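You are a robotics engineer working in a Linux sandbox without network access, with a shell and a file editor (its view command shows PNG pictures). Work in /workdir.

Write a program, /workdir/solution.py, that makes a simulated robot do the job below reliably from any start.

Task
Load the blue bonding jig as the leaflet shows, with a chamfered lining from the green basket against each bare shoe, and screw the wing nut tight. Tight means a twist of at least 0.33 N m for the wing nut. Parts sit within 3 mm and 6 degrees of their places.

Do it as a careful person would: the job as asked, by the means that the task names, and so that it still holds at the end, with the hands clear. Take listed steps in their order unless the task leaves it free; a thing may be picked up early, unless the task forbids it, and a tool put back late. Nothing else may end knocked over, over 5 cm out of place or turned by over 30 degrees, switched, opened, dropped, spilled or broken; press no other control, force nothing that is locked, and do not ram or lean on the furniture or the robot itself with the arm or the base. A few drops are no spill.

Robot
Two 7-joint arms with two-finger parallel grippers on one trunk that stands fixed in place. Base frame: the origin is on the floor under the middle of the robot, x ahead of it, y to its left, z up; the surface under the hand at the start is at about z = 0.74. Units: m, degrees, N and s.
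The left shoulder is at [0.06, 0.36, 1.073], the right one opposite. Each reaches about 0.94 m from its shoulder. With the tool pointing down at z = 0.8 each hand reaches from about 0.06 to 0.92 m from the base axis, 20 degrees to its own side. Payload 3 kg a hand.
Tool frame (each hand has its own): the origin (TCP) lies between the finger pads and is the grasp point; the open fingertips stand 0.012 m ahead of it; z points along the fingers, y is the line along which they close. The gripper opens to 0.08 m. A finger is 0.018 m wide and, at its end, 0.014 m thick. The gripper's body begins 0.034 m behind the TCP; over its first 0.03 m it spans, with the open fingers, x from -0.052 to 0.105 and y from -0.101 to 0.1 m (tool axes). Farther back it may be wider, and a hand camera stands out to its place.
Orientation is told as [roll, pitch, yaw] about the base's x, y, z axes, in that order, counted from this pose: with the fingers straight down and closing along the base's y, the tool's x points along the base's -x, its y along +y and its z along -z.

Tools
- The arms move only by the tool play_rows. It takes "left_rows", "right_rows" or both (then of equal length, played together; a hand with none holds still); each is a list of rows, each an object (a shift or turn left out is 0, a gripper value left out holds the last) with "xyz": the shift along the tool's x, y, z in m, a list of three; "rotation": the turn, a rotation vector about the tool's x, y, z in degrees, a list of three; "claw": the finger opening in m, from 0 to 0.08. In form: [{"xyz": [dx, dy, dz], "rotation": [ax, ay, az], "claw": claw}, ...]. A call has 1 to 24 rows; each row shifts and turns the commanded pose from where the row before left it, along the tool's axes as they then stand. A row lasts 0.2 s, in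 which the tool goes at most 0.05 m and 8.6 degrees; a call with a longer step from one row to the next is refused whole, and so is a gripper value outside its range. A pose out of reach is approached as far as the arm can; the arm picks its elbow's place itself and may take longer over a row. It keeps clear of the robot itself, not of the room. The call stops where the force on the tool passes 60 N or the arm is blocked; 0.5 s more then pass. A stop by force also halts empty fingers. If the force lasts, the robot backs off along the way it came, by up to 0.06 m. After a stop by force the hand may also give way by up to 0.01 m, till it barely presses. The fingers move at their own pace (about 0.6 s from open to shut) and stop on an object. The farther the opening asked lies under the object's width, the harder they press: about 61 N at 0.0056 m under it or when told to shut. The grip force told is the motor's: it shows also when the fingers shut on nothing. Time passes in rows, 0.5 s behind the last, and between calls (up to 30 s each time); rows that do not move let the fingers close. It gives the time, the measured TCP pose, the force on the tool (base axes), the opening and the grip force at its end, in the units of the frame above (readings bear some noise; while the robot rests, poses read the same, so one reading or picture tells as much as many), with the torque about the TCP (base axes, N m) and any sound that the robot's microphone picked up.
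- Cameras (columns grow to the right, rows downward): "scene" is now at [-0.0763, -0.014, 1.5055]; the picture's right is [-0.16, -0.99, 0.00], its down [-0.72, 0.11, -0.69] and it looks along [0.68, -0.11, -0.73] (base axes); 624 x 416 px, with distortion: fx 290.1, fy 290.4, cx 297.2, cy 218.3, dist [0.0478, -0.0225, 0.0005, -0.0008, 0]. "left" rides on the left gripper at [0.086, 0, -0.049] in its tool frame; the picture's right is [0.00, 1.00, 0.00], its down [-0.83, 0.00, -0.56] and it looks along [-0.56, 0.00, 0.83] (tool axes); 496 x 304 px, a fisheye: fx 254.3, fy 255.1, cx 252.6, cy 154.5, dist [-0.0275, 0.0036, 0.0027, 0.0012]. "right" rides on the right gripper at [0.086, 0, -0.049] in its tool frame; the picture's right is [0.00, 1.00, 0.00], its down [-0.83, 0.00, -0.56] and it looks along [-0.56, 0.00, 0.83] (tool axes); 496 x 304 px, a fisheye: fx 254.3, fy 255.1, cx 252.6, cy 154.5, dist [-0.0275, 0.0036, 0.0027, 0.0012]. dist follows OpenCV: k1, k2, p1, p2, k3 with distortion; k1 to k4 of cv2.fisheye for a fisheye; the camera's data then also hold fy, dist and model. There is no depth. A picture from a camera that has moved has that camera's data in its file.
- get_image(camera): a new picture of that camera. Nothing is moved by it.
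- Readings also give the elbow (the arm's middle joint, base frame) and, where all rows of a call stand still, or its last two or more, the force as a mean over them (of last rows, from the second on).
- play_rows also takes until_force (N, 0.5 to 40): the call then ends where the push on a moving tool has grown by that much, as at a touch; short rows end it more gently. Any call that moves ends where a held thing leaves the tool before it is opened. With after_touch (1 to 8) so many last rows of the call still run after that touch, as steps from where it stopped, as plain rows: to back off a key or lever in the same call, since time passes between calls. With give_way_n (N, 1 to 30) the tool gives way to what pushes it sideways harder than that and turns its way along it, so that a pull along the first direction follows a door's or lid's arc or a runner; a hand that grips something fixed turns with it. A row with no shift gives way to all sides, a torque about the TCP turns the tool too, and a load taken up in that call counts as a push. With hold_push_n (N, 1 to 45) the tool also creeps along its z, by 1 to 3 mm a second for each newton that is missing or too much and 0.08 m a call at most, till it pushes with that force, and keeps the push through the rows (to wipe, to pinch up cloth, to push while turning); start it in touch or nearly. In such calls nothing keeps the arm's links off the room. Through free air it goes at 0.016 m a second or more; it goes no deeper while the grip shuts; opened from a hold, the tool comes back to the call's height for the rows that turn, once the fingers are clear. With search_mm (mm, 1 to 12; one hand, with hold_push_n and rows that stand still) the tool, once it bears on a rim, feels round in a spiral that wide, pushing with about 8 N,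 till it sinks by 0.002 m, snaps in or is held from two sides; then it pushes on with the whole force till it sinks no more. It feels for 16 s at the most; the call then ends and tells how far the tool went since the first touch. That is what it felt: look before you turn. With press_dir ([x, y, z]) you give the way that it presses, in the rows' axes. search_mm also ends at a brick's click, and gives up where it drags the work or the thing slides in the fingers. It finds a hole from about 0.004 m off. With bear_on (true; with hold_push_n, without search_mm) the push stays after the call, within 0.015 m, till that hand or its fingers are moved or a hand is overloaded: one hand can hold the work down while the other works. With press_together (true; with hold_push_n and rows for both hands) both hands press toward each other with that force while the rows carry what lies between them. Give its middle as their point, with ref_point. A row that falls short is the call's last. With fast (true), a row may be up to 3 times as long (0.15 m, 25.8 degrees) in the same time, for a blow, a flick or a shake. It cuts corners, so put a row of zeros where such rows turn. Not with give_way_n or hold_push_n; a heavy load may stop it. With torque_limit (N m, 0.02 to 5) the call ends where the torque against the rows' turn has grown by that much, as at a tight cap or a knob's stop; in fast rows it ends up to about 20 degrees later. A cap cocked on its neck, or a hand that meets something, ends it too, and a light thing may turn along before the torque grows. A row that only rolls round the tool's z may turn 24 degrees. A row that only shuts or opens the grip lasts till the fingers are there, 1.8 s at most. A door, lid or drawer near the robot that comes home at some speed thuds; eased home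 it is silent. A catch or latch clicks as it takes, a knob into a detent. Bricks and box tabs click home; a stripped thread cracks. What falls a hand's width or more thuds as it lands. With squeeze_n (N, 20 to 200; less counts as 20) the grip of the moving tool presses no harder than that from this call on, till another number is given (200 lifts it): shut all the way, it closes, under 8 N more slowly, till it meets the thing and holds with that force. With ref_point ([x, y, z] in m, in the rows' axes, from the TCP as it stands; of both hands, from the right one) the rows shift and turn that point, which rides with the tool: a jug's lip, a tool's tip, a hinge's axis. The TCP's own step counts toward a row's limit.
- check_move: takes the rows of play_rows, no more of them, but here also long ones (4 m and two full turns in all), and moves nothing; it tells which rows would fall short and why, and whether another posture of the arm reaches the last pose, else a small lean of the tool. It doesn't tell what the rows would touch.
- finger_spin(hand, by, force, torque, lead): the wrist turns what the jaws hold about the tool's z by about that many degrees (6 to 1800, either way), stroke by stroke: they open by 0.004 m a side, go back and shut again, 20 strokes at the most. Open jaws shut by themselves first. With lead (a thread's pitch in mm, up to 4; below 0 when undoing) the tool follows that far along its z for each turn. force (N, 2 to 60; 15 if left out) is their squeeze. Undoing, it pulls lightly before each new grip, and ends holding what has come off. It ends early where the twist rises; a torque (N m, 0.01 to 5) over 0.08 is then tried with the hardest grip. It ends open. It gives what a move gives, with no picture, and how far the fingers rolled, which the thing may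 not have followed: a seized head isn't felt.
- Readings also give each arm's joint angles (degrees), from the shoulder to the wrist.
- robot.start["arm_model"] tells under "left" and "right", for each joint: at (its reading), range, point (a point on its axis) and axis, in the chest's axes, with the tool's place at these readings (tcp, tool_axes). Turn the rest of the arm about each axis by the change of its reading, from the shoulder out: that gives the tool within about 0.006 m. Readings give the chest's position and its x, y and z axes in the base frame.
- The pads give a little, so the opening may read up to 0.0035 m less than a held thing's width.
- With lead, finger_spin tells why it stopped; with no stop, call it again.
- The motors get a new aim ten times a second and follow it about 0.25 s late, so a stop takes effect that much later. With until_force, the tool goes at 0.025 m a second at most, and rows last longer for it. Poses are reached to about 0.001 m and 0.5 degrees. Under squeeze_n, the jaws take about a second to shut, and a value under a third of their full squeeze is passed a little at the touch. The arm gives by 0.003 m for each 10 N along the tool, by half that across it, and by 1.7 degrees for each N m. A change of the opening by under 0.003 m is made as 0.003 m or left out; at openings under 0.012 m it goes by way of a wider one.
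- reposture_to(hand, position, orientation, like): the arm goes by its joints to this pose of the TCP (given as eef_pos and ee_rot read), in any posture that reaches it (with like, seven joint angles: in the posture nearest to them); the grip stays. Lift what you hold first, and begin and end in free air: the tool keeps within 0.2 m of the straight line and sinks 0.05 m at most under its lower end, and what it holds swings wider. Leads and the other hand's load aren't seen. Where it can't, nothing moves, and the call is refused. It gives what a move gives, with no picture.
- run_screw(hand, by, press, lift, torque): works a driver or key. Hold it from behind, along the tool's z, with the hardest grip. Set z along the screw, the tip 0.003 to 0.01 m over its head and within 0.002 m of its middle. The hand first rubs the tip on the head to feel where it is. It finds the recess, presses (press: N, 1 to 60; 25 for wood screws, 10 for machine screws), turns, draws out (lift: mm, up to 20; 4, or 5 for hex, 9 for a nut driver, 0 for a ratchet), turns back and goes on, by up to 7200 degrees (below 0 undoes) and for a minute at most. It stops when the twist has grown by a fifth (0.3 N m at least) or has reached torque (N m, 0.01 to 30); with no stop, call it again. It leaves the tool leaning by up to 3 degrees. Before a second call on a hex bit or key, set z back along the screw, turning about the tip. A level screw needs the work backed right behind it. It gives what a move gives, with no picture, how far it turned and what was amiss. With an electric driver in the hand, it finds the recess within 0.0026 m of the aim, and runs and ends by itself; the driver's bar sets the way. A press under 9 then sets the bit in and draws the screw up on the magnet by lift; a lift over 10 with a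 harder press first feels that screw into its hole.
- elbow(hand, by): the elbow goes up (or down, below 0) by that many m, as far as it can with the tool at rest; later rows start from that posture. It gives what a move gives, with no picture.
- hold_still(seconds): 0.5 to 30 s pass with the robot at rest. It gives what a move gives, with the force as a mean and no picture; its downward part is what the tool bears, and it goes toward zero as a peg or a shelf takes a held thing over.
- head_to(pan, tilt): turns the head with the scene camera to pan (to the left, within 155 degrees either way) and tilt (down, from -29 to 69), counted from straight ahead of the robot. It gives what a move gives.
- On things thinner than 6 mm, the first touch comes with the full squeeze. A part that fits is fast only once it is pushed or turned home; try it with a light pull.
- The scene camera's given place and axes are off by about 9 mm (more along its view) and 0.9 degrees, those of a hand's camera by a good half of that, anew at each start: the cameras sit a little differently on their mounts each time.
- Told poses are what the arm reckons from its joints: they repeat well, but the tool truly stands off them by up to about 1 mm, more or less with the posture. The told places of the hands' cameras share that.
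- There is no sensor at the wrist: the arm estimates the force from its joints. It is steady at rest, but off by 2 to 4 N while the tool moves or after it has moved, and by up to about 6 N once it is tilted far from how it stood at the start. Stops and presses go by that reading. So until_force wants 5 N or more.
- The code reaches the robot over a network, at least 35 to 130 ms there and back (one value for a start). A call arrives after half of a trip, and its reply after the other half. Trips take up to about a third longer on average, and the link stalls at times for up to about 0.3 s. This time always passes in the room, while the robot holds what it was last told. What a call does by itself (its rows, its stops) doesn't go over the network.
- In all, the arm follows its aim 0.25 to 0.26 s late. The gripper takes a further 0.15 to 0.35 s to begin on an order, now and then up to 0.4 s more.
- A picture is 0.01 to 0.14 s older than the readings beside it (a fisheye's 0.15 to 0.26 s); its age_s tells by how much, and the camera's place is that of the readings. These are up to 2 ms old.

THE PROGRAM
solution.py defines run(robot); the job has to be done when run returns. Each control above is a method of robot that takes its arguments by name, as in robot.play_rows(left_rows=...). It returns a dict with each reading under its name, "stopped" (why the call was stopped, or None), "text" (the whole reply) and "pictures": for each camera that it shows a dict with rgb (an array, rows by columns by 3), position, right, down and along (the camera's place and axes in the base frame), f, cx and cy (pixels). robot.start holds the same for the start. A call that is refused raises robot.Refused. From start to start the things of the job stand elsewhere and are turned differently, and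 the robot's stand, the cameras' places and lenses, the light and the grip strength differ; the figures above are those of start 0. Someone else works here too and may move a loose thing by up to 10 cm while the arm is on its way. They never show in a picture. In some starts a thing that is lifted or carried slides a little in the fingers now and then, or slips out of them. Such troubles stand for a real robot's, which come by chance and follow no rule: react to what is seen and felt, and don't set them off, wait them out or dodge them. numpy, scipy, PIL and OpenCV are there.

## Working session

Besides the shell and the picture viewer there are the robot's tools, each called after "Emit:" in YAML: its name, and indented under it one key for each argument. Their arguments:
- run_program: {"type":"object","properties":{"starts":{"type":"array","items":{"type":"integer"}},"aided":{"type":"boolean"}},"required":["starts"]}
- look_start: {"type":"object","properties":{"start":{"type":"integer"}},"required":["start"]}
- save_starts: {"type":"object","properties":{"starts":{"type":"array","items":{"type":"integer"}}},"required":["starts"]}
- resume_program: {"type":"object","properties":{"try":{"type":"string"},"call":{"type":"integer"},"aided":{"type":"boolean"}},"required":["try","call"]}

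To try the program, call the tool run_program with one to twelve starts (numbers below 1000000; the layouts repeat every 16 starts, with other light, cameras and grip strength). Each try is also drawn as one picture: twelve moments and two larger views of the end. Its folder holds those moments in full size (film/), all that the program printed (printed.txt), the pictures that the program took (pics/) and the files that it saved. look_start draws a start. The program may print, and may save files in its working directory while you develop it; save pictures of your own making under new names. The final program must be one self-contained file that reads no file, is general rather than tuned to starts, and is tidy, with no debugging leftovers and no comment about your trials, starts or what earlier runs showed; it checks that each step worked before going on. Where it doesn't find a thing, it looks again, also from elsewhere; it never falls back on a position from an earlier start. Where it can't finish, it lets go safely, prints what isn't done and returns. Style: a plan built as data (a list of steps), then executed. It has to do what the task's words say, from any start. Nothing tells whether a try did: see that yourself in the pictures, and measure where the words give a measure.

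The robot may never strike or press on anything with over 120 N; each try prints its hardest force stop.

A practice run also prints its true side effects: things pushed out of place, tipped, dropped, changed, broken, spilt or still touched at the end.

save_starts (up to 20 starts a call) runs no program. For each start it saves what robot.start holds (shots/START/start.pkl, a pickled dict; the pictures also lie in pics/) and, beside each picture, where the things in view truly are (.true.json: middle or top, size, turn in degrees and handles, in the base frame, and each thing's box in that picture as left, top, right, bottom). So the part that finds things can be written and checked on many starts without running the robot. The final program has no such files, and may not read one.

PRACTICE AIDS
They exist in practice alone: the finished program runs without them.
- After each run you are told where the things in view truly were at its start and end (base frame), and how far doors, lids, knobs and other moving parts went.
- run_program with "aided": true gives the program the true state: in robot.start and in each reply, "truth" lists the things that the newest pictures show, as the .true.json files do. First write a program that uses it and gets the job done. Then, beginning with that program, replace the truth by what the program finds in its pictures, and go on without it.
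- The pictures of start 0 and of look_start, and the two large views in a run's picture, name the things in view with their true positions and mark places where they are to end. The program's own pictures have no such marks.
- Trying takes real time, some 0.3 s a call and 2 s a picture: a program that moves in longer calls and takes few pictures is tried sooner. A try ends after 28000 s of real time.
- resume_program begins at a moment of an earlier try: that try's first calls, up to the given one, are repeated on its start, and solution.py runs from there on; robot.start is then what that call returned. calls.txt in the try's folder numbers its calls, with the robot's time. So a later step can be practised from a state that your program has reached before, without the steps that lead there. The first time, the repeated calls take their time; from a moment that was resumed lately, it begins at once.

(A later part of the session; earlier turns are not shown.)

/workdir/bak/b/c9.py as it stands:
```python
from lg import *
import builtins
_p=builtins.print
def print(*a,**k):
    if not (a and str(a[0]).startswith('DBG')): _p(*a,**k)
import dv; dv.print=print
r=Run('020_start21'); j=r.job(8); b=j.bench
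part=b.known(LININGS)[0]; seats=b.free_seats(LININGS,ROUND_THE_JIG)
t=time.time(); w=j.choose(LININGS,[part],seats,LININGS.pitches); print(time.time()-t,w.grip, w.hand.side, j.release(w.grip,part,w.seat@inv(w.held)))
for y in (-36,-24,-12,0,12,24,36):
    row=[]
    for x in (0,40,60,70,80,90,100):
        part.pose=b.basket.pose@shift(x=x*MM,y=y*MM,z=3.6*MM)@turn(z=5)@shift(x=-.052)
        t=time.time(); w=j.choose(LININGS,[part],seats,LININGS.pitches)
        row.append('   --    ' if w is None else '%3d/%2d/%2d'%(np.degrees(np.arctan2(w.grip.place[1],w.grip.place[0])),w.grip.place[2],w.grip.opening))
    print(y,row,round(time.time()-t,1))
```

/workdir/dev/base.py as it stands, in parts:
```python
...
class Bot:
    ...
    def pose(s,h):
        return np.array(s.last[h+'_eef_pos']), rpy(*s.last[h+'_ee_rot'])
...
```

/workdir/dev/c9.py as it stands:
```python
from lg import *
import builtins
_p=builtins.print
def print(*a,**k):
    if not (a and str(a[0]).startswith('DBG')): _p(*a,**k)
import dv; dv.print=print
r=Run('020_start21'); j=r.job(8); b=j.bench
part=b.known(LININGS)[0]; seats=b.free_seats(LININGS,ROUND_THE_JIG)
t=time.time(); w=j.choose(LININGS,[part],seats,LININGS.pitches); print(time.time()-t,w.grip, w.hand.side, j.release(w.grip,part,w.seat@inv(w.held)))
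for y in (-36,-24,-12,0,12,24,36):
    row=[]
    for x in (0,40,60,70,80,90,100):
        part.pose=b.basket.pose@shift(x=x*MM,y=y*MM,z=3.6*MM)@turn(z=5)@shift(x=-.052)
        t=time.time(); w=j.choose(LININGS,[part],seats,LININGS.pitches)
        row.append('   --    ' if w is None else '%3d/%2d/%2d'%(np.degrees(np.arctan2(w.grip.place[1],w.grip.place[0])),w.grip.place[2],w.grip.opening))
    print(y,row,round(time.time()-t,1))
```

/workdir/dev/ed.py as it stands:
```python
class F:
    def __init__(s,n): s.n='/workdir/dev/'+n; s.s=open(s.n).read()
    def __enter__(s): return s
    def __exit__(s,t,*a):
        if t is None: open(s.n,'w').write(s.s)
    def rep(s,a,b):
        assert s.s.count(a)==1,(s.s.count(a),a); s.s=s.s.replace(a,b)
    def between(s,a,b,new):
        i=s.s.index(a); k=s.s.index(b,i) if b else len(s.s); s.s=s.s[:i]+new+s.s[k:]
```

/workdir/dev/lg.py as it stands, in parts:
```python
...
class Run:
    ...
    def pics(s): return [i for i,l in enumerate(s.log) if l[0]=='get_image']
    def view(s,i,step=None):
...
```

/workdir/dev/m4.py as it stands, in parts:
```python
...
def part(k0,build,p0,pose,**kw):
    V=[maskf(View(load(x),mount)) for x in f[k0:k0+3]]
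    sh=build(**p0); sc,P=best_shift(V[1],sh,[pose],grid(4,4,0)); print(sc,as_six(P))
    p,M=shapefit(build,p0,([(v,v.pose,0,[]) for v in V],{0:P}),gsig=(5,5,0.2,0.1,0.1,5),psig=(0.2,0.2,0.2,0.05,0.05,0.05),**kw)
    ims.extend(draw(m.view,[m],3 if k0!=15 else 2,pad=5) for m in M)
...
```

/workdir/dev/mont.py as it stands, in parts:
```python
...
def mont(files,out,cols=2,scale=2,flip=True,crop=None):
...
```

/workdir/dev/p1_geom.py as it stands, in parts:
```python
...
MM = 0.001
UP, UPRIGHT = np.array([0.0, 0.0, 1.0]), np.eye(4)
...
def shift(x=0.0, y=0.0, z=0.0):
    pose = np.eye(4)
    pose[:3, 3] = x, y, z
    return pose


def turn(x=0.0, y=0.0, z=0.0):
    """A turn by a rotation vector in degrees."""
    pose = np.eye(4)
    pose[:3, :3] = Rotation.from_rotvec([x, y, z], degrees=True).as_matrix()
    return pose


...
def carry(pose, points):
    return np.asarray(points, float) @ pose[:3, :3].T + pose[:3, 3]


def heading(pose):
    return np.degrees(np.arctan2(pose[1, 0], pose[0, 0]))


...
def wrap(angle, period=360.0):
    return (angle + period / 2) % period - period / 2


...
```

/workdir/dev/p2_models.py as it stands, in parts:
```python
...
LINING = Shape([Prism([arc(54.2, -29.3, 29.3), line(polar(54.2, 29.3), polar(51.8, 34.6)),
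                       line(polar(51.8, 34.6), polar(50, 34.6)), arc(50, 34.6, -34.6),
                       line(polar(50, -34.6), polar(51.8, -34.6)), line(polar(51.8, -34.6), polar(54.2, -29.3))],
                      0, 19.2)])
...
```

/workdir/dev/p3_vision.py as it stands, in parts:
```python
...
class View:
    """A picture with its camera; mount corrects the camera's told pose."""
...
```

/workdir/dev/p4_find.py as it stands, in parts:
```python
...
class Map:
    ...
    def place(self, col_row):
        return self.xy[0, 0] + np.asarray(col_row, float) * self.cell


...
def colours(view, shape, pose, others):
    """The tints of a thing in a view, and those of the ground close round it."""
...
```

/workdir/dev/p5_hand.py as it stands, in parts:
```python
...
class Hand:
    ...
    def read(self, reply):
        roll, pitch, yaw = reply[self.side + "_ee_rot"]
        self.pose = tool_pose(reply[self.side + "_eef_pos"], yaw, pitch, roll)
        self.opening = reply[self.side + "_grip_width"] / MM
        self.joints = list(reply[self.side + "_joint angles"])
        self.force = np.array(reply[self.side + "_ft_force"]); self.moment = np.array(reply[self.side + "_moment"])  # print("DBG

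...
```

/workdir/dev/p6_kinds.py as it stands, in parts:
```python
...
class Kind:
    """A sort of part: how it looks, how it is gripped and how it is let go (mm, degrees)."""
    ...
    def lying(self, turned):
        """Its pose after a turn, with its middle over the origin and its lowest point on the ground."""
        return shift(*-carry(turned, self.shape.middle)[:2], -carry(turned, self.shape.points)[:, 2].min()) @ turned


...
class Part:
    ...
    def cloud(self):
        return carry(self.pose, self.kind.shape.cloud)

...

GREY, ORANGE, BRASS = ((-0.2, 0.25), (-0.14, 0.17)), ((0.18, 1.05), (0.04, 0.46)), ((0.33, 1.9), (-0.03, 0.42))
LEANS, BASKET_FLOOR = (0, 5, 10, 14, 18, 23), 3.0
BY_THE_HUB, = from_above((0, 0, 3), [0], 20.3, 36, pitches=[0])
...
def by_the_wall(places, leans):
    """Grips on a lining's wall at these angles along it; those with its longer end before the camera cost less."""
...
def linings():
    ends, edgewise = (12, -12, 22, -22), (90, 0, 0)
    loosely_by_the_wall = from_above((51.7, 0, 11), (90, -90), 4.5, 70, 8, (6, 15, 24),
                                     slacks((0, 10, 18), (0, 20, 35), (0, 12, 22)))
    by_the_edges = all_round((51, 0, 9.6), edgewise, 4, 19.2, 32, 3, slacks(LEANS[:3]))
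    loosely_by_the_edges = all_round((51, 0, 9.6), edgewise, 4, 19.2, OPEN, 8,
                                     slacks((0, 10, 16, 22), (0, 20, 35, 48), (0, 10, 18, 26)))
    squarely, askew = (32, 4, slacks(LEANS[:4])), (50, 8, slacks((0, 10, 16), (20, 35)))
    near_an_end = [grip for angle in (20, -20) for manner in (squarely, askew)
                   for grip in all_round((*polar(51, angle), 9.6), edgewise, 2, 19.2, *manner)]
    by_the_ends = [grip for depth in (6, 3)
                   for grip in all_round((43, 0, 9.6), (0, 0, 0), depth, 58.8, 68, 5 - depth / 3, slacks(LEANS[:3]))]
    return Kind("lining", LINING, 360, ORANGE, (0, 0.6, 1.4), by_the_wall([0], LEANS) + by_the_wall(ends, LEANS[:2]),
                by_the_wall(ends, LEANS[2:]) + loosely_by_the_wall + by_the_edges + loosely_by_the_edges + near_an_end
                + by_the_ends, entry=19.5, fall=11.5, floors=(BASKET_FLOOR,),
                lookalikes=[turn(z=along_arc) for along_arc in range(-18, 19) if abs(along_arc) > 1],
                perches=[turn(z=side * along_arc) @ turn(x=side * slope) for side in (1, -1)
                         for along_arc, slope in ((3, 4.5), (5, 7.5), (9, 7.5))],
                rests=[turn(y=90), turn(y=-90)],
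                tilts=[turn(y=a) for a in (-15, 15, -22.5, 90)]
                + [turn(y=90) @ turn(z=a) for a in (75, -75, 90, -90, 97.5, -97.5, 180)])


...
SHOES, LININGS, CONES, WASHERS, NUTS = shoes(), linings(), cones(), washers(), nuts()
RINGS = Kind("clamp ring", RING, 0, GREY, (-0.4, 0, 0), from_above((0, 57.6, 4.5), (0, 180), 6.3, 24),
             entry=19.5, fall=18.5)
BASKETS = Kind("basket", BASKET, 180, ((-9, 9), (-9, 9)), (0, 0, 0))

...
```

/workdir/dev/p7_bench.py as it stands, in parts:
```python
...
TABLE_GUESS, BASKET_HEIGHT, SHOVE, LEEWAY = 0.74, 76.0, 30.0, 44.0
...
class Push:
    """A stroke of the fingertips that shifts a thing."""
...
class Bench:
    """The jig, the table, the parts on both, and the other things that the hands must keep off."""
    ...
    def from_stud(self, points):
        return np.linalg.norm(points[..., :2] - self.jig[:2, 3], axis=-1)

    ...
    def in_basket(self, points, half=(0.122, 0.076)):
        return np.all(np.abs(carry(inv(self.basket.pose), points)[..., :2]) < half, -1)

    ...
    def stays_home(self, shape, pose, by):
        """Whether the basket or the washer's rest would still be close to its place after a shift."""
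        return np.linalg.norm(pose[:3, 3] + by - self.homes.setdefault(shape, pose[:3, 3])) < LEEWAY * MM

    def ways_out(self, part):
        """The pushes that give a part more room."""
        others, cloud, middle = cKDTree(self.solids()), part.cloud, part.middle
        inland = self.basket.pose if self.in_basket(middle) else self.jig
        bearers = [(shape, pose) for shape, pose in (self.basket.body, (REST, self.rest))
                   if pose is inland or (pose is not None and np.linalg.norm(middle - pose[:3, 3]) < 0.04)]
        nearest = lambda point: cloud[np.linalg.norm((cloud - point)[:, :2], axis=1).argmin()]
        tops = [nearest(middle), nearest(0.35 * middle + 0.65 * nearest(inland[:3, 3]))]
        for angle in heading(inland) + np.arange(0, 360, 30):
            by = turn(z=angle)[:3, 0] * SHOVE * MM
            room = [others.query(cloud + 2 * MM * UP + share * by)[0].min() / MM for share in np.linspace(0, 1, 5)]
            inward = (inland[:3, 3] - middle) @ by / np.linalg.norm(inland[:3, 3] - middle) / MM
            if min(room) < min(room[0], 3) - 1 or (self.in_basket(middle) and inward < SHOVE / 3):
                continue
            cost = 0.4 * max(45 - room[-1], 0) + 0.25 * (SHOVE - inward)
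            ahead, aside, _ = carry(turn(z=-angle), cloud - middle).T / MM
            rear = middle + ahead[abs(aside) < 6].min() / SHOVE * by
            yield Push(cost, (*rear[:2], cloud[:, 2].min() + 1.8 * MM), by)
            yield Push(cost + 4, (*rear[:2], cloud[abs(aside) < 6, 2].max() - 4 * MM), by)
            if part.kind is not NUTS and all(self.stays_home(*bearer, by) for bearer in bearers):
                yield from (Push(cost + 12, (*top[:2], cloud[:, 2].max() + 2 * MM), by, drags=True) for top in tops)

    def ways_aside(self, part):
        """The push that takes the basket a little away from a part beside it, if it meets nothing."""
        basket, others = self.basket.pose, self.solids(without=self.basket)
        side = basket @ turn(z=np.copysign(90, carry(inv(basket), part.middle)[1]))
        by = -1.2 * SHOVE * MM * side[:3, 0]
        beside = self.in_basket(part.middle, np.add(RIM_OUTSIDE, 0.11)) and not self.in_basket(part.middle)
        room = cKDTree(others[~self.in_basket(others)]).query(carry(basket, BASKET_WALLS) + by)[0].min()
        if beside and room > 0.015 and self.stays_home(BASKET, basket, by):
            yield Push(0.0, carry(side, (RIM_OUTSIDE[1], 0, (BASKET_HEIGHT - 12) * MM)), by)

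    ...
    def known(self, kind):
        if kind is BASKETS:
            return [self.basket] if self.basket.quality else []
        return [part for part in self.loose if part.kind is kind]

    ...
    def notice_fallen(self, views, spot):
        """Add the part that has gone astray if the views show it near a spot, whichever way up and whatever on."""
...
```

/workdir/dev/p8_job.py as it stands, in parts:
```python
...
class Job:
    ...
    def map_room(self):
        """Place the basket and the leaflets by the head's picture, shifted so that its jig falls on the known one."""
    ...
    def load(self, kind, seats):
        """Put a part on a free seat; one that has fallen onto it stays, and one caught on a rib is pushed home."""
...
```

```bash
cd /workdir; awk '/no clear way/{f=1} f' runs/050_start80/dbg.txt | grep -v "picture\|survey" | cut -c1-130 | head -90
```

```text
Trouble: the right hand has no clear way.
DBG held 0.99 298 [ 0.3 -0.1  0.8  0.   0.6  0.2]
DBG held 0.98 298 [ 0.1 -0.1  1.   0.   0.4  0.2]
DBG fallen 1.65 [ 757. -174.  746.] 90; 1.64 [ 757. -174.  746.] 90; 1.58 [647. -51. 773.] 4;
DBG choose right [45.8 -0.   8.5] 68 lean 90 15 23 53
DBG again lining 0.0 [ 0.2 -0.   0.7  1.7 -0.   2. ]
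DBG fallen 1.68 [ 758. -173.  745.] 91; 1.66 [ 758. -173.  745.] 89; 1.22 [648. -53. 777.] 2;
DBG choose right [45.8 -0.   8.5] 68 lean 90 15 23 53
DBG again lining 0.0 [ 0.1  1.   0.2 -0.1  0.  -0. ]
DBG fallen 1.69 [ 757. -174.  746.] 90; 1.67 [ 757. -174.  746.] 90; 1.41 [ 757. -173.  747.] 88;
DBG choose right [45.8 -0.   8.5] 68 lean 90 15 23 53
DBG again lining 0.0 [ 0.1  0.3 -0.5  0.2  0.  -0. ]
DBG fallen 1.65 [ 757. -174.  747.] 91; 1.64 [ 757. -174.  747.] 89; 1.40 [ 756. -173.  748.] 93;
DBG choose right [45.8 -0.   8.5] 68 lean 90 15 23 53
DBG again lining 0.0 [ 0.1 -0.2  0.6  0.3  0.   0. ]
DBG fallen 1.64 [ 757. -174.  747.] 90; 1.63 [ 757. -174.  747.] 89; 1.41 [ 757. -173.  746.] 93;
DBG choose right [45.8 -0.   8.5] 68 lean 90 15 23 53
DBG again lining 0.0 [ 0.  -0.1  0.   0.6  0.   0. ]
Trouble: the lining is not where it was seen.
DBG fallen 1.68 [ 757. -174.  746.] 92; 1.66 [ 757. -174.  746.] 88; 1.24 [ 761. -174.  747.] 91;
DBG choose right [45.8 -0.   8.5] 68 lean 90 15 23 53
DBG again lining 0.0 [-0.   0.   0.1  0.6  0.  -0. ]
DBG fallen 1.62 [ 757. -174.  746.] 91; 1.61 [ 757. -174.  746.] 89; 1.24 [ 756. -174.  747.] 92;
DBG choose right [45.8 -0.   8.5] 68 lean 90 15 23 53
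DBG again lining 0.0 [ 0.   0.1  0.4 -0.3  0.   0. ]
DBG fallen 1.66 [ 757. -174.  746.] 90; 1.65 [ 757. -174.  746.] 90; 1.31 [ 756. -173.  747.] 91;
DBG choose right [45.8 -0.   8.5] 68 lean 90 15 22 53
DBG again lining 0.0 [ 0.1 -0.3  0.2  0.9  0.  -0. ]
DBG fallen 1.64 [ 757. -174.  747.] 92; 1.62 [ 757. -174.  747.] 88; 1.31 [ 756. -174.  747.] 92;
DBG choose right [45.8 -0.   8.5] 68 lean 90 15 23 53
DBG again lining 0.0 [ 0.1 -0.   0.7 -0.1  0.   0. ]
DBG fallen 1.62 [ 757. -174.  747.] 91; 1.61 [ 757. -174.  747.] 89; 1.27 [ 757. -174.  746.] 91;
DBG choose right [45.8 -0.   8.5] 68 lean 90 15 23 53
DBG again lining 0.0 [ 0.1 -0.1  2.1 -0.2 -0.  -0. ]
Trouble: the lining is not where it was seen.
DBG fallen 1.64 [ 756. -174.  747.] 91; 1.62 [ 756. -174.  747.] 89; 1.32 [ 754. -173.  748.] 86;
DBG choose right [45.8 -0.   8.5] 68 lean 90 15 23 53
DBG again lining 0.0 [ 0.1 -0.2  1.6 -0.4 -0.   0. ]
DBG fallen 1.66 [ 757. -174.  746.] 91; 1.65 [ 757. -174.  746.] 89; 1.48 [ 757. -173.  746.] 95;
DBG choose right [45.8 -0.   8.5] 68 lean 90 15 23 53
DBG again lining 0.0 [ 0.1 -0.1  0.7 -0.5  0.   0. ]
DBG fallen 1.64 [ 756. -174.  747.] 90; 1.64 [ 756. -174.  747.] 90; 1.22 [ 755. -174.  747.] 89;
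DBG choose right [45.8 -0.   8.5] 68 lean 90 15 23 53
DBG again lining 0.0 [ 0.1 -0.  -0.1 -0.4  0.   0. ]
DBG fallen 1.62 [ 756. -174.  747.] 91; 1.62 [ 756. -174.  747.] 89; 1.29 [ 755. -173.  748.] 94;
DBG choose right [45.8 -0.   8.5] 68 lean 90 15 23 53
DBG again lining 0.0 [ 0.1 -0.4  0.2 -0.5  0.   0. ]
DBG fallen 1.63 [ 756. -174.  748.] 89; 1.62 [ 756. -174.  748.] 92; 1.41 [ 627. -129.  773.] 2;
DBG choose right [45.8 -0.   8.5] 68 lean 90 15 22 53
DBG again lining 1.85 [ 0.1  0.6 -0.8  0.2 -0.   0. ]
DBG close 0.91 346 [ 0.6 -0.1  0.4  0.  -0.   0. ]
DBG grasp off [-0.2 -0.6  0.3  0.1 -0.1  0. ] 0.0
DBG width 58.0
DBG held 0.97 298 [-0.3 -0.   0.1  0.   0.8  0. ]
DBG held 0.52 293 [-2.5  0.   5.3  0.  18.5 -0.1]
DBG fallen 1.64 [ 662. -222.  746.] 91; 1.64 [ 662. -222.  746.] 90; 1.64 [ 662. -222.  746.] 89;
DBG choose right [48.9  0.   8.8] 68 lean 90 90 8 8
DBG again lining 1.69 [ 0.  -0.6 -0.8 -0.3  0.  -0. ]
DBG close 0.85 344 [ 0.1 -0.1  0.3 -0.2  0.  -0. ]
DBG grasp off [ 0.1 -0.3  0.7  0.2 -0.3  0.1] 0.0
DBG width 57.7
DBG held 0.94 299 [-0.6  0.   0.1 -0.1  1.2  0.3]
DBG held 0.94 299 [-1.2 -0.   0.6 -0.2  0.9  0.1]
DBG fallen 1.66 [ 756. -174.  748.] 92; 1.65 [ 756. -174.  748.] 88; 1.41 [647. -52. 774.] 3;
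DBG choose right [49.   0.   9.6] 68 lean 90 90 0 0
DBG again lining 1.82 [ 0.  -1.5 -0.1  0.1  0.   0. ]
DBG close 0.94 344 [ 0.1 -0.2  0.3  0.   0.   0. ]
DBG grasp off [ 0.6  0.8  0.8  0.  -0.  -0.1] 0.0
DBG width 57.7
DBG held 0.98 299 [-0.8 -0.1  0.1  0.3  0.4  0.4]
DBG held 0.98 300 [-1.4 -0.1  0.6  0.1  0.1  0.2]
DBG fallen 1.56 [ 756. -175.  747.] 90; 1.54 [ 756. -175.  747.] 90; 1.45 [ 756. -176.  749.] 89;
DBG choose right [45.8 -0.   8.5] 68 lean 90 15 23 53
DBG again lining 1.86 [ 0.2  1.5  0.6 -0.3 -0.   0. ]
DBG close 0.83 346 [ 0.4 -0.6 -0.3 -0.  -0.   0. ]
DBG grasp off [ 0.4 -0.3  0.3 -0.1 -0.2  0. ] 0.0
DBG width 58.0
DBG held 0.96 296 [-0.8 -0.1 -0.1  0.2  0.8  0.2]
DBG held 0.95 294 [-1.  -0.   0.1  0.1  0.7  0.1]
Trouble: no grip brings the lining to its seat.
DBG fallen 1.88 [ 672. -243.  751.] 1; 1.88 [ 672. -243.  751.] 1; 1.88 [ 672. -243.  751.] 1;
DBG choose right [51.7  0.  11. ] 22 lean 0 0 0 0
DBG again lining 1.79 [-0.7  0.3 -0.   0.   0.  -1. ]
DBG close 0.92 366 [ 0.9 -0.4 -0.2 -0.  -0.   0.1]
DBG grasp off [ 0.6 -0.4  0.2 -0.3 -0.1  0. ] 0.0
DBG width 3.9
DBG held 0.94 255 [ 0.  -0.1 -0.1  0.2  0.3 -0.5]
DBG held 0.94 251 [-1.9 -0.2  1.8  0.5  0.   0.3]
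DBG line up [ 0.7 -0.2  0.1 -0.2  0.3 -0.6] [-0.5  0.6  0.   0.1  0.  -1. ]
DBG lowered 0.3 0.6218524878862652 [ 0.8 -1.5  1. ]
```

```bash
cd /workdir; awk '/no clear way/{f=1} f' runs/050_start80/dbg.txt | grep -B1 "again lining" | grep picture | head -16 | tr '\n' ' '; cd dev; grep -n "def colours" -A32 p4_find.py p3_vision.py | cut -d- -f3-; grep -n "def has_hue" -A8 p*.py | cut -d- -f3-; cat c51.py
```

```text
   [199] picture    [209] picture    [219] picture    [229] picture    [239] picture    [252] picture    [262] picture    [272] picture    [282] picture    [292] picture    [305] picture    [315] picture    [325] picture    [335] picture    [345] picture    [370] picture p4_find.py:173:def colours(view, shape, pose, others):
    """The tints of a thing in a view, and those of the ground close round it."""
    eye, cloud = view.pose[:3, 3], carry(pose, shape.cloud)
    floor = cloud[:, 2].min() - MM
    shadow = (eye + (cloud - eye) * ((floor - eye[2]) / (cloud[:, 2:] - eye[2])))[:, :2]
    low, high = shadow.min(0) - 6 * MM, shadow.max(0) + 6 * MM
    points = np.stack(np.meshgrid(*np.linspace(low, high, 45).T, floor), -1).reshape(-1, 3)
    points = points[view.shows(view.project(points)) & in_sight(points, eye, view.fingers)]
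    covered = ~in_sight(points, eye, [(shape, pose)])
    if min(covered.sum(), (~covered).sum()) < 10:
        return np.zeros((2, 3))
    seen = tints(view.sample(view.project(points)), view.neutral())
    return np.array([np.median(seen[covered], 0), np.median(seen[~covered], 0)])


def refine_in_all(views, shape, pose, others, spread, reaches):
    """Fit one thing in several views; spread is its freedom in the base's axes. Returns its pose and the matches."""
    middle = carry(pose, shape.middle)
    moved = lambda x: about(middle, nudge(x)) @ pose
    x, matches = fit_edges(lambda x: [(view, view.pose, shape, moved(x), [*others, *view.fingers]) for view in views],
                           spread, reaches)
    return moved(x), matches


def refine(view, shape, pose, others, spread, reaches=(3, 2, 1.5)):
    pose, (match,) = refine_in_all([view], shape, pose, others, spread, reaches)
    return pose, match


def spot_jig(view, guess, others, quarters):
    """The support for the jig's pose as one view has it, and that pose."""
    found = []
    for quarter in quarters:
p4_find.py:28:def has_hue(tint, hues):
    """Whether the yellowness and the redness lie within these ranges."""
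    low, high = np.transpose(hues)
    return np.all((low < tint[..., 1:]) & (tint[..., 1:] < high), -1)


def tinted_map(view, area, height):
    image, shown = area.picture(view, height)
    image = cv2.GaussianBlur(image, (0, 0), 1.2)
exec(open('cs.py').read())
r=Run(sys.argv[1]); r.show([int(a) for a in sys.argv[2:]], cols=2 if len(sys.argv)<7 else 3, scale=1.6 if len(sys.argv)<7 else 1.1)
```

```bash
cd /workdir/dev; python c51.py 050_start80 199 345; sed -n 1,28p p4_find.py; grep -n "def neutral" -A10 p3_vision.py; cat lg.py | head -60
```

```text
# ---------------------------------------------------------------- finding things

class Map:
    """A square of cells on the table, rows along the base's y and columns along its x."""

    def __init__(self, centre, half, cell):
        self.cell = cell
        steps = np.arange(-round(half / cell), round(half / cell) + 1) * cell
        self.xy = np.stack(np.meshgrid(centre[0] + steps, centre[1] + steps), -1)

    def picture(self, view, height):
        """The view laid on a level plane, and where it shows that plane."""
        pixels = view.project(np.dstack([self.xy, np.full(self.xy.shape[:2], height)]))
        return view.sample(pixels, method=cv2.INTER_LINEAR), view.shows(pixels)

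    def place(self, col_row):
        return self.xy[0, 0] + np.asarray(col_row, float) * self.cell


def tints(rgb, grey):
    """Brightness, yellowness (blue below 0) and redness (green below 0) against a grey, as logarithms."""
    r, g, b = np.moveaxis(np.log((np.maximum(rgb, 0) + 4) / (grey + 4)), -1, 0)
    return np.stack([(r + g + b) / 3, (r + g) / 2 - b, r - g], -1)


def has_hue(tint, hues):
58:    def neutral(self):
59-        """The colour that grey has in this picture, going by the black and white of the fingers."""
60-        pixels = self.project(np.vstack([carry(pose, shape.cloud) for shape, pose in self.fingers]))
61-        seen = self.sample(pixels[self.shows(pixels)])
62-        seen = np.maximum(seen[seen.max(1) < 240], 0) + 4
63-        return 100 * np.median(seen / seen.mean(1)[:, None], 0)
64-
65-    def shows_well(self, point):
66-        """Whether a point is near and in the middle part of the picture, clear of the fingers."""
67-        across, down = self.project(point[None])[0] - self.centre
68-        return abs(across) < 170 and -115 < down < 55 and np.linalg.norm(point - self.pose[:3, 3]) < 0.35
from dv import *
exec(open('/workdir/dev/devrun.py').read()); del print
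class Fake:
    Refused=KeyError
    def __init__(s,start): s.start=start
class Run:
    def __init__(s,name):
        s.name=name
        d=pickle.load(open(glob.glob(f'/workdir/runs/{name}/log.pkl')[0],'rb')); s.log,s.states=d['log'],d['states']
        s.start=unstrip(s.log[0][2])
    def job(s,step=None):
        j=Job(Fake(s.start)); load_state(j,s.states[max(s.states) if step is None else step][1]); return j
    def pics(s): return [i for i,l in enumerate(s.log) if l[0]=='get_image']
    def view(s,i,step=None):
        j=s.job(step); side=s.log[i][1]['camera']; r=unstrip(s.log[i][2])
        if side=='scene': return View(r['pictures'][side])
        h=[h for h in j.hands if h.side==side][0]
        k=i
        while side+'_grip_width' not in s.log[k][2]: k-=1
        h.read(s.log[k][2])
        class R:
            def get_image(self,camera): return r
        h.robot=R(); return h.look()
    def show(s,ids,out='/workdir/v/a.png',cols=2,scale=1.6,crop=None,g=1.2):
        ims=[]
        for i in ids:
            p=list(unstrip(s.log[i][2])['pictures'].values())[0]['rgb'][:,:,::-1]
            if s.log[i][1].get('camera')!='scene': p=p[::-1,::-1]
            else: p=cv2.resize(p,(496,304))
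            if crop: p=p[crop[1]:crop[3],crop[0]:crop[2]]
            p=cv2.resize(gain(p,g),None,fx=scale,fy=scale,interpolation=cv2.INTER_CUBIC); cv2.putText(p,str(i),(4,18),0,0.6,(0,255,255),2); ims.append(p)
        mont(ims,out,cols,1,False)
```

View /workdir/v/a.png

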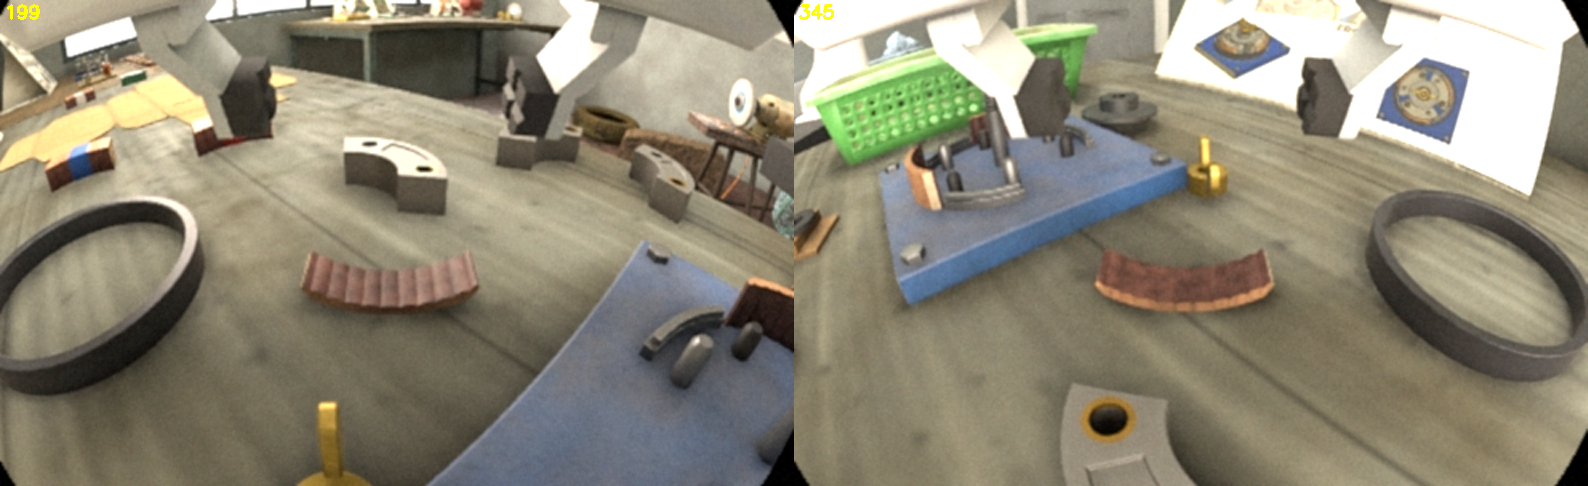

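```bash
cd /workdir/dev; cat > c65.py <<'E'
exec(open('cs.py').read())
import builtins; pr=builtins.print
r=Run('050_start80'); j=r.job(155); b=j.bench
ids=[i for i in r.pics() if 185<i<199]; pr(ids)
b.loose=[p for p in b.loose if p.kind is not LININGS]; b.astray=Part(LININGS,shift(0.757,-0.174,0.74))
vs=[r.view(i) for i in ids[-3:]]
b.notice_fallen(vs,np.array([0.757,-0.174,b.table])); p,=b.known(LININGS)
for i in ids[-3:]+[199,209,219,345]:
    v=r.view(i); t,g=colours(v,*p.body,[]); pr(i,t.round(2),g.round(2),np.dot(LININGS.tint,t-g).round(2))
E
python c65.py | grep -v DBG; grep -n "hues" p*.py
```

```text
[191, 193, 195, 197]
193 [-0.32  0.2   0.29] [-0.13  0.1   0.02] 0.43
195 [-0.39  0.23  0.32] [-0.3   0.12  0.03] 0.47
197 [-0.54  0.25  0.32] [-0.38  0.12  0.02] 0.49
199 [-0.01  0.11  0.2 ] [0.08 0.07 0.01] 0.28
209 [0.02 0.11 0.2 ] [0.11 0.07 0.01] 0.29
219 [-0.01  0.12  0.21] [0.09 0.07 0.02] 0.3
345 [-0.3   0.23  0.31] [-0.14  0.1   0.01] 0.49
p4_find.py:28:def has_hue(tint, hues):
p4_find.py:30:    low, high = np.transpose(hues)
p4_find.py:133:    def __init__(self, views, centre, bodies, hues):
p4_find.py:148:            hued = has_hue(tints(cv2.GaussianBlur(view.rgb, (0, 0), 1.0), view.neutral()), hues).astype(np.uint8)
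p6_kinds.py:53:    hues: tuple                     # the ranges of its yellowness and redness
p7_bench.py:214:        too_pale = kind.hues != GREY and standing_out < 0.25 * any(kind.tint)
p7_bench.py:215:        if match.count < 0.35 * len(kind.shape.points) or not has_hue(thing, kind.hues) or too_pale:
p7_bench.py:261:        space, quality = Space(views, spot, others, kind.hues), lambda part: part.quality
```

```bash
cd /workdir/dev; python - <<'E'
from ed import F
with F('p4_find.py') as f:
    f.rep('''    """Whether the yellowness and the redness lie within these ranges."""
    low, high = np.transpose(hues)
    return np.all((low < tint[..., 1:]) & (tint[..., 1:] < high), -1)
''','''    """Whether the yellowness and the redness lie within one of these pairs of ranges."""
    return np.any([np.all((low < tint[..., 1:]) & (tint[..., 1:] < high), -1) for low, high in map(np.transpose, hues)], 0)
''')
    f.rep('''    return np.any([np.all((low < tint[..., 1:]) & (tint[..., 1:] < high), -1) for low, high in map(np.transpose, hues)], 0)
''','''    hue = tint[..., 1:]
    return np.any([np.all((low < hue) & (hue < high), -1) for low, high in map(np.transpose, hues)], 0)
''')
with F('p6_kinds.py') as f:
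    f.rep('''    hues: tuple                     # the ranges of its yellowness and redness
''','''    hues: list                      # the ranges of yellowness and redness of each of its colours
''')
    f.rep('''GREY, ORANGE, BRASS = ((-0.2, 0.25), (-0.14, 0.17)), ((0.18, 1.05), (0.04, 0.46)), ((0.33, 1.9), (-0.03, 0.42))
''','''GREY, BRASS = [((-0.2, 0.25), (-0.14, 0.17))], [((0.33, 1.9), (-0.03, 0.42))]
ORANGE, DARK_RED = [((0.18, 1.05), (0.04, 0.46))], [((0.04, 0.3), (0.14, 0.5))]
''')
    f.rep('''    return Kind("lining", LINING, 360, ORANGE, (0, 0.6, 1.4), by_the_wall([0], LEANS) + by_the_wall(ends, LEANS[:2]),
''','''    return Kind("lining", LINING, 360, ORANGE + DARK_RED, (0, 0.6, 1.4),
                by_the_wall([0], LEANS) + by_the_wall(ends, LEANS[:2]),
''')
    f.rep('((-9, 9), (-9, 9))','[((-9, 9), (-9, 9))]')
with F('p7_bench.py') as f:
    f.between('''            ahead, aside, _ = carry(turn(z=-angle), cloud - middle).T / MM
''','''    def ways_aside''','''            ahead, aside, _ = carry(turn(z=-angle), cloud - middle).T / MM
            for extra, height in ((0, cloud[:, 2].min() + 1.8 * MM), (4, cloud[abs(aside) < 6, 2].max() - 4 * MM)):
                rear, over = (ahead[(abs(aside) < 6) & (cloud[:, 2] > height + up * MM)].min(initial=99)
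                              for up in (-1, 1.5))
                if over - rear < 2.5:       # on a gentler slope the fingers would wedge it against the floor
                    yield Push(cost + extra, (*(middle + rear / SHOVE * by)[:2], height), by)
            if part.kind is not NUTS:
                yield from (Push(cost + 12, (*top[:2], cloud[:, 2].max() + 2 * MM), by, drags=True) for top in tops)

''')
    f.rep('''            if min(room) < min(room[0], 3) - 1 or (self.in_basket(middle) and inward < SHOVE / 3):
''','''            if (min(room) < min(room[0], 3) - 1 or (self.in_basket(middle) and inward < SHOVE / 3)
                    or not all(self.stays_home(*bearer, 0.75 * by) for bearer in bearers)):
''')
E
sed -n '/def ways_out/,/def ways_home/p' p7_bench.py; cat > c65.py <<'E'
exec(open('cs.py').read())
import builtins; pr=builtins.print
r=Run('050_start80'); j=r.job(155); b=j.bench; b.loose=[]
for kind in (LININGS,SHOES,CONES,WASHERS,NUTS,RINGS):
  for rest in (UPRIGHT,*kind.rests):
    p=Part(kind,b.jig@shift(0,-0.25,b.table-b.jig[2,3])@kind.lying(rest))
    pr(kind.name,round(rest[2,0],1),round(rest[2,2],1),[(round(wrap(np.degrees(np.arctan2(P.by[1],P.by[0]))-heading(b.jig))),round((P.place[2]-b.table)/MM)) for P in b.ways_out(p) if not P.drags])
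E
python c65.py | sed 's/np.float64//g; s/, /,/g'
```

```text
    def ways_out(self, part):
        """The pushes that give a part more room."""
        others, cloud, middle = cKDTree(self.solids()), part.cloud, part.middle
        inland = self.basket.pose if self.in_basket(middle) else self.jig
        bearers = [(shape, pose) for shape, pose in (self.basket.body, (REST, self.rest))
                   if pose is inland or (pose is not None and np.linalg.norm(middle - pose[:3, 3]) < 0.04)]
        nearest = lambda point: cloud[np.linalg.norm((cloud - point)[:, :2], axis=1).argmin()]
        tops = [nearest(middle), nearest(0.35 * middle + 0.65 * nearest(inland[:3, 3]))]
        for angle in heading(inland) + np.arange(0, 360, 30):
            by = turn(z=angle)[:3, 0] * SHOVE * MM
            room = [others.query(cloud + 2 * MM * UP + share * by)[0].min() / MM for share in np.linspace(0, 1, 5)]
            inward = (inland[:3, 3] - middle) @ by / np.linalg.norm(inland[:3, 3] - middle) / MM
            if (min(room) < min(room[0], 3) - 1 or (self.in_basket(middle) and inward < SHOVE / 3)
                    or not all(self.stays_home(*bearer, 0.75 * by) for bearer in bearers)):
                continue
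            cost = 0.4 * max(45 - room[-1], 0) + 0.25 * (SHOVE - inward)
            ahead, aside, _ = carry(turn(z=-angle), cloud - middle).T / MM
            for extra, height in ((0, cloud[:, 2].min() + 1.8 * MM), (4, cloud[abs(aside) < 6, 2].max() - 4 * MM)):
                rear, over = (ahead[(abs(aside) < 6) & (cloud[:, 2] > height + up * MM)].min(initial=99)
                              for up in (-1, 1.5))
                if over - rear < 2.5:       # on a gentler slope the fingers would wedge it against the floor
                    yield Push(cost + extra, (*(middle + rear / SHOVE * by)[:2], height), by)
            if part.kind is not NUTS:
                yield from (Push(cost + 12, (*top[:2], cloud[:, 2].max() + 2 * MM), by, drags=True) for top in tops)

    def ways_aside(self, part):
        """The push that takes the basket a little away from a part beside it, if it meets nothing."""
        basket, others = self.basket.pose, self.solids(without=self.basket)
        side = basket @ turn(z=np.copysign(90, carry(inv(basket), part.middle)[1]))
        by = -1.2 * SHOVE * MM * side[:3, 0]
        beside = self.in_basket(part.middle, np.add(RIM_OUTSIDE, 0.11)) and not self.in_basket(part.middle)
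        room = cKDTree(others[~self.in_basket(others)]).query(carry(basket, BASKET_WALLS) + by)[0].min()
        if beside and room > 0.015 and self.stays_home(BASKET, basket, by):
            yield Push(0.0, carry(side, (RIM_OUTSIDE[1], 0, (BASKET_HEIGHT - 12) * MM)), by)

    def ways_home(self, lining):
lining 0.0 1.0 [(0,2),(0,15),(30,2),(30,15),(60,2),(60,15),(90,2),(90,15),(120,2),(120,15),(150,2),(150,15),(-180,2),(-180,15),(-150,2),(-150,15),(-120,2),(-120,15),(-90,2),(-90,15),(-60,2),(-60,15),(-30,2),(-30,15)]
lining -1.0 0.0 [(0,2),(0,0),(30,2),(30,2),(60,2),(60,9),(90,2),(90,9),(120,2),(120,9),(150,2),(150,2),(-180,2),(-180,0),(-150,2),(-150,2),(-120,2),(-120,9),(-90,2),(-90,9),(-60,2),(-60,9),(-30,2),(-30,2)]
lining 1.0 0.0 [(0,2),(0,9),(30,2),(30,9),(60,2),(90,7),(120,2),(150,2),(150,9),(-180,2),(-180,9),(-150,2),(-150,9),(-120,2),(-90,2),(-90,7),(-60,2),(-30,2),(-30,9)]
shoe 0.0 1.0 [(0,2),(0,15),(30,2),(30,15),(60,2),(60,15),(90,2),(90,15),(120,2),(120,15),(150,2),(150,15),(-180,2),(-180,15),(-150,2),(-150,15),(-120,2),(-120,15),(-90,2),(-90,15),(-60,2),(-60,15),(-30,2),(-30,15)]
shoe -1.0 0.0 [(0,2),(0,19),(30,2),(30,22),(60,2),(60,28),(90,2),(120,2),(120,28),(150,2),(150,22),(-180,2),(-180,19),(-150,2),(-150,22),(-120,2),(-120,28),(-90,2),(-60,2),(-60,28),(-30,2),(-30,22)]
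shoe 1.0 0.0 [(0,2),(0,28),(30,2),(30,28),(60,2),(90,2),(120,2),(150,2),(150,28),(-180,2),(-180,28),(-150,2),(-150,28),(-120,2),(-90,2),(-60,2),(-30,2),(-30,28)]
spreader cone 0.0 1.0 [(0,2),(0,22),(30,2),(30,22),(60,2),(60,22),(90,2),(90,22),(120,2),(120,22),(150,2),(150,22),(-180,2),(-180,22),(-150,2),(-150,22),(-120,2),(-120,22),(-90,2),(-90,22),(-60,2),(-60,22),(-30,2),(-30,22)]
spreader cone -0.0 -1.0 [(0,2),(0,22),(30,2),(30,22),(60,2),(60,22),(90,2),(90,22),(120,2),(120,22),(150,2),(150,22),(-180,2),(-180,22),(-150,2),(-150,22),(-120,2),(-120,22),(-90,2),(-90,22),(-60,2),(-60,22),(-30,2),(-30,22)]
washer 0.0 1.0 [(0,2),(0,-1),(30,2),(30,-1),(60,2),(60,-1),(90,2),(90,-1),(120,2),(120,-1),(150,2),(150,-1),(-180,2),(-180,-1),(-150,2),(-150,-1),(-120,2),(-120,-1),(-90,2),(-90,-1),(-60,2),(-60,-1),(-30,2),(-30,-1)]
wing nut 0.0 1.0 [(0,2),(0,18),(30,2),(30,16),(60,2),(60,6),(90,2),(90,6),(120,2),(120,6),(150,2),(150,16),(-180,2),(-180,18),(-150,2),(-150,16),(-120,2),(-120,6),(-90,2),(-90,6),(-60,2),(-60,6),(-30,2),(-30,16)]
wing nut -0.0 -0.6 [(0,2),(30,2),(30,19),(60,2),(90,2),(90,19),(120,2),(120,19),(150,2),(150,19),(-180,2),(-150,2),(-120,2),(-120,19),(-90,2),(-90,19),(-60,2),(-30,2),(-30,19)]
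wing nut -0.3 0.0 [(0,2),(0,17),(30,2),(30,17),(60,2),(60,17),(90,2),(90,17),(120,2),(120,17),(150,2),(150,17),(-180,2),(-180,17),(-150,2),(-150,17),(-120,2),(-120,17),(-90,2),(-90,17),(-60,2),(-30,2),(-30,17)]
wing nut 0.3 0.0 [(0,2),(0,17),(30,2),(30,17),(60,2),(90,2),(90,17),(120,2),(120,17),(150,2),(150,17),(-180,2),(-180,17),(-150,2),(-150,17),(-120,2),(-120,17),(-90,2),(-90,17),(-60,2),(-60,17),(-30,2),(-30,17)]
clamp ring 0.0 1.0 [(0,2),(0,9),(30,2),(30,9),(60,2),(60,9),(90,2),(90,9),(120,2),(120,9),(150,2),(150,9),(-180,2),(-180,9),(-150,2),(-150,9),(-120,2),(-120,9),(-90,2),(-90,9),(-60,2),(-60,9),(-30,2),(-30,9)]
```

```bash
cd /workdir/dev; export OMP_NUM_THREADS=1 OPENBLAS_NUM_THREADS=1; python - <<'E'
from ed import F
with F('p7_bench.py') as f:
    f.between('''            ahead, aside, _ = carry(turn(z=-angle), cloud - middle).T / MM
''','''            if part.kind is not NUTS:''','''            ahead, aside, _ = carry(turn(z=-angle), cloud - middle).T / MM
            rear = middle + ahead[abs(aside) < 6].min() / SHOVE * by
            if not (arched and abs(part.pose[:3, 1] @ by) > 0.7 * SHOVE * MM):      # the fingers would ride up its back
                yield Push(cost, (*rear[:2], cloud[:, 2].min() + 1.8 * MM), by)
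                yield Push(cost + 4, (*rear[:2], cloud[abs(aside) < 6, 2].max() - 4 * MM), by)
''')
    f.rep('''        for angle in heading(inland) + np.arange(0, 360, 30):
''','''        arched = part.kind is LININGS and part.pose[2, 0] > 0.7
        for angle in heading(inland) + np.arange(0, 360, 30):
''')
E
timeout 550 python c63.py "[1041,1061,1006]" > o1.txt 2>&1 & timeout 550 python c63.py "[1049,1000,1002]" > o2.txt 2>&1; wait; cat o1.txt o2.txt | grep -v DBG| cut -c1-150
```

```text
1041 L1 s8 lining jig lean 90 up 1 along -20 jig[ 37. 214.] bas[65. -1.] :: shove OK regrip 14
1061 L5 s8 lining jig lean 90 up 1 along 51 jig[-86. 141.] bas[-91. -38.] :: pry32 shove OK regrip 52
1006 L14 s8 lining jig lean 90 up -1 along 45 jig[ 62. 282.] bas[58. 43.] :: pry44 OK regrip 31
1049 L9 s8 lining jig lean 90 up 1 along -24 jig[105. 230.] bas[75. 20.] :: shove shove OK regrip 58
1000 L8 s8 lining jig lean 0 up 0 along -41 jig[ 22. 173.] bas[ 14. -54.] :: OK direct 3
1002 L10 s8 lining jig lean 90 up -1 along 2 jig[-70. 278.] bas[-87.  60.] :: pry12 pry44 shove OK regrip 89
```

```bash
cd /workdir/dev; sed -n '/^def tinted_map/,/^def scan/p' p4_find.py
```

```text
def tinted_map(view, area, height):
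    image, shown = area.picture(view, height)
    image = cv2.GaussianBlur(image, (0, 0), 1.2)
    return tints(image, np.median(image[shown], 0) if shown.any() else 1.0) * shown[..., None]


def find_blue_plate(view, area, height):
    """The pose of the largest filled square of blue (its heading modulo 90 degrees), or None."""
    light, yellow, red = np.moveaxis(tinted_map(view, area, height), -1, 0)
    blue = np.clip(-yellow - red / 2 - np.abs(red) / 2, -0.1, 0.45).astype(np.float32)
    size = round(1.6 * PLATE * MM / area.cell)
    filled = cv2.blur(blue, (size, size))
    row, col = np.unravel_index(filled.argmax(), filled.shape)
    if filled[row, col] < 0.1:
        return None
    mask = cv2.morphologyEx((blue > 0.55 * filled[row, col]).astype(np.uint8), cv2.MORPH_OPEN, np.ones((3, 3)))
    mask[np.linalg.norm(area.xy - area.xy[row, col], axis=2) > 0.13] = 0
    mask = cv2.morphologyEx(mask, cv2.MORPH_CLOSE, np.ones((size // 6, size // 6)))
    outlines = cv2.findContours(mask, cv2.RETR_EXTERNAL, cv2.CHAIN_APPROX_NONE)[0]
    if not outlines:
        return None
    middle, sides, angle = cv2.minAreaRect(max(outlines, key=cv2.contourArea))
    if not all(0.12 < side * area.cell < 0.18 for side in sides):
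        return None
    return shift(*area.place(middle), height) @ turn(z=wrap(angle, 90))


def find_boards(view, area, table, beyond):
    """Clouds of points for the white boards that lean back behind the work."""
    light, yellow, red = np.moveaxis(tinted_map(view, area, table), -1, 0)
    white = ((light > 0.5) & (np.abs(yellow) < 0.25) & (np.abs(red) < 0.17)).astype(np.uint8)
    white = cv2.morphologyEx(white, cv2.MORPH_OPEN, np.ones((7, 7)))
    white = cv2.morphologyEx(white, cv2.MORPH_CLOSE, np.ones((19, 19)))
    foot, clouds = view.pose[:2, 3], []
    for outline in cv2.findContours(white, cv2.RETR_EXTERNAL, cv2.CHAIN_APPROX_SIMPLE)[0]:
        hull = area.place(cv2.approxPolyDP(cv2.convexHull(outline), 3, True)[:, 0]) - foot
        if cv2.contourArea(outline) * area.cell ** 2 < 0.012 or np.linalg.norm(hull, axis=1).min() < beyond:
            continue
        bearings = np.arctan2(hull[:, 1], hull[:, 0])
        front = np.argmax(bearings - np.roll(bearings, -1))
        start, end = hull[front] + foot, hull[(front + 1) % len(hull)] + foot
        length = np.linalg.norm(end - start)
        run = (end - start) / length
        back = np.array([-run[1], run[0]])
        clouds.append([[*(start + s * run + 0.42 * h * back), table + h]
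                       for s in np.arange(-0.08, length + 0.08, 0.012) for h in np.arange(0, 0.28, 0.012)])
    return [np.array(cloud) for cloud in clouds]


def scan(view, area, shape, tint, height, yaws, count):
```

```bash
cd /workdir/dev; export OMP_NUM_THREADS=1 OPENBLAS_NUM_THREADS=1; cat > c66.py <<'E'
exec(open('cs.py').read())
import builtins,os; pr=builtins.print
S={}
for f in sorted(glob.glob('/workdir/runs/0[2-5]*/log.pkl')):
    n=f.split('/')[-2]; k=int(n.split('start')[1])
    if k in S or int(n[:3])<28: continue
    try:
        r=Run(n); st=[s for s in r.states if s>=2]
        if not st: continue
        i=[i for i in r.pics() if r.log[i][1]['camera']=='scene'][-1]
        s=r.states[min(st)][1]; S[k]=(n,r.log[i][2]['pictures']['scene'],s['jig'],s['table'])
    except Exception as e: pr(n,repr(e))
pickle.dump(S,open('scenes.pkl','wb')); pr(len(S))
E
python c66.py; cat > c67.py <<'E'
exec(open('cs.py').read())
import builtins,os; pr=builtins.print
S=pickle.load(open('scenes.pkl','rb')); ims=[]
for k,(n,p,jig,table) in sorted(S.items(),key=lambda x:x[0]%16):
    p=dict(p); p['rgb']=cv2.imdecode(p['rgb'],-1)
    class J: bench=Bench(); scene=View(p)
    J.bench.jig,J.bench.table=jig,table; Job.map_room(J); b=J.bench
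    out=[]
    for board in b.boards:
        start,*_,end=board[board[:,2]<b.table+MM]; back=np.cross(UP,end-start)/np.linalg.norm(end-start)
        out.append((round(b.from_stud((start+end)/2)/MM),round(-(jig[:3,3]-start)@back/MM),round(np.linalg.norm(end-start)/MM)))
    ok=any(a<450 for a,_,_ in out)
    if not ok or len(sys.argv)>1: pr(k%16,n,out)
    if not ok: ims.append(p['rgb'][:,:,::-1].copy())
if ims: mont(ims[:6],'/workdir/v/a.png',2,1,False)
E
python c67.py
```

```text
56
9 046_start73 [(466, 275, 336)]
```

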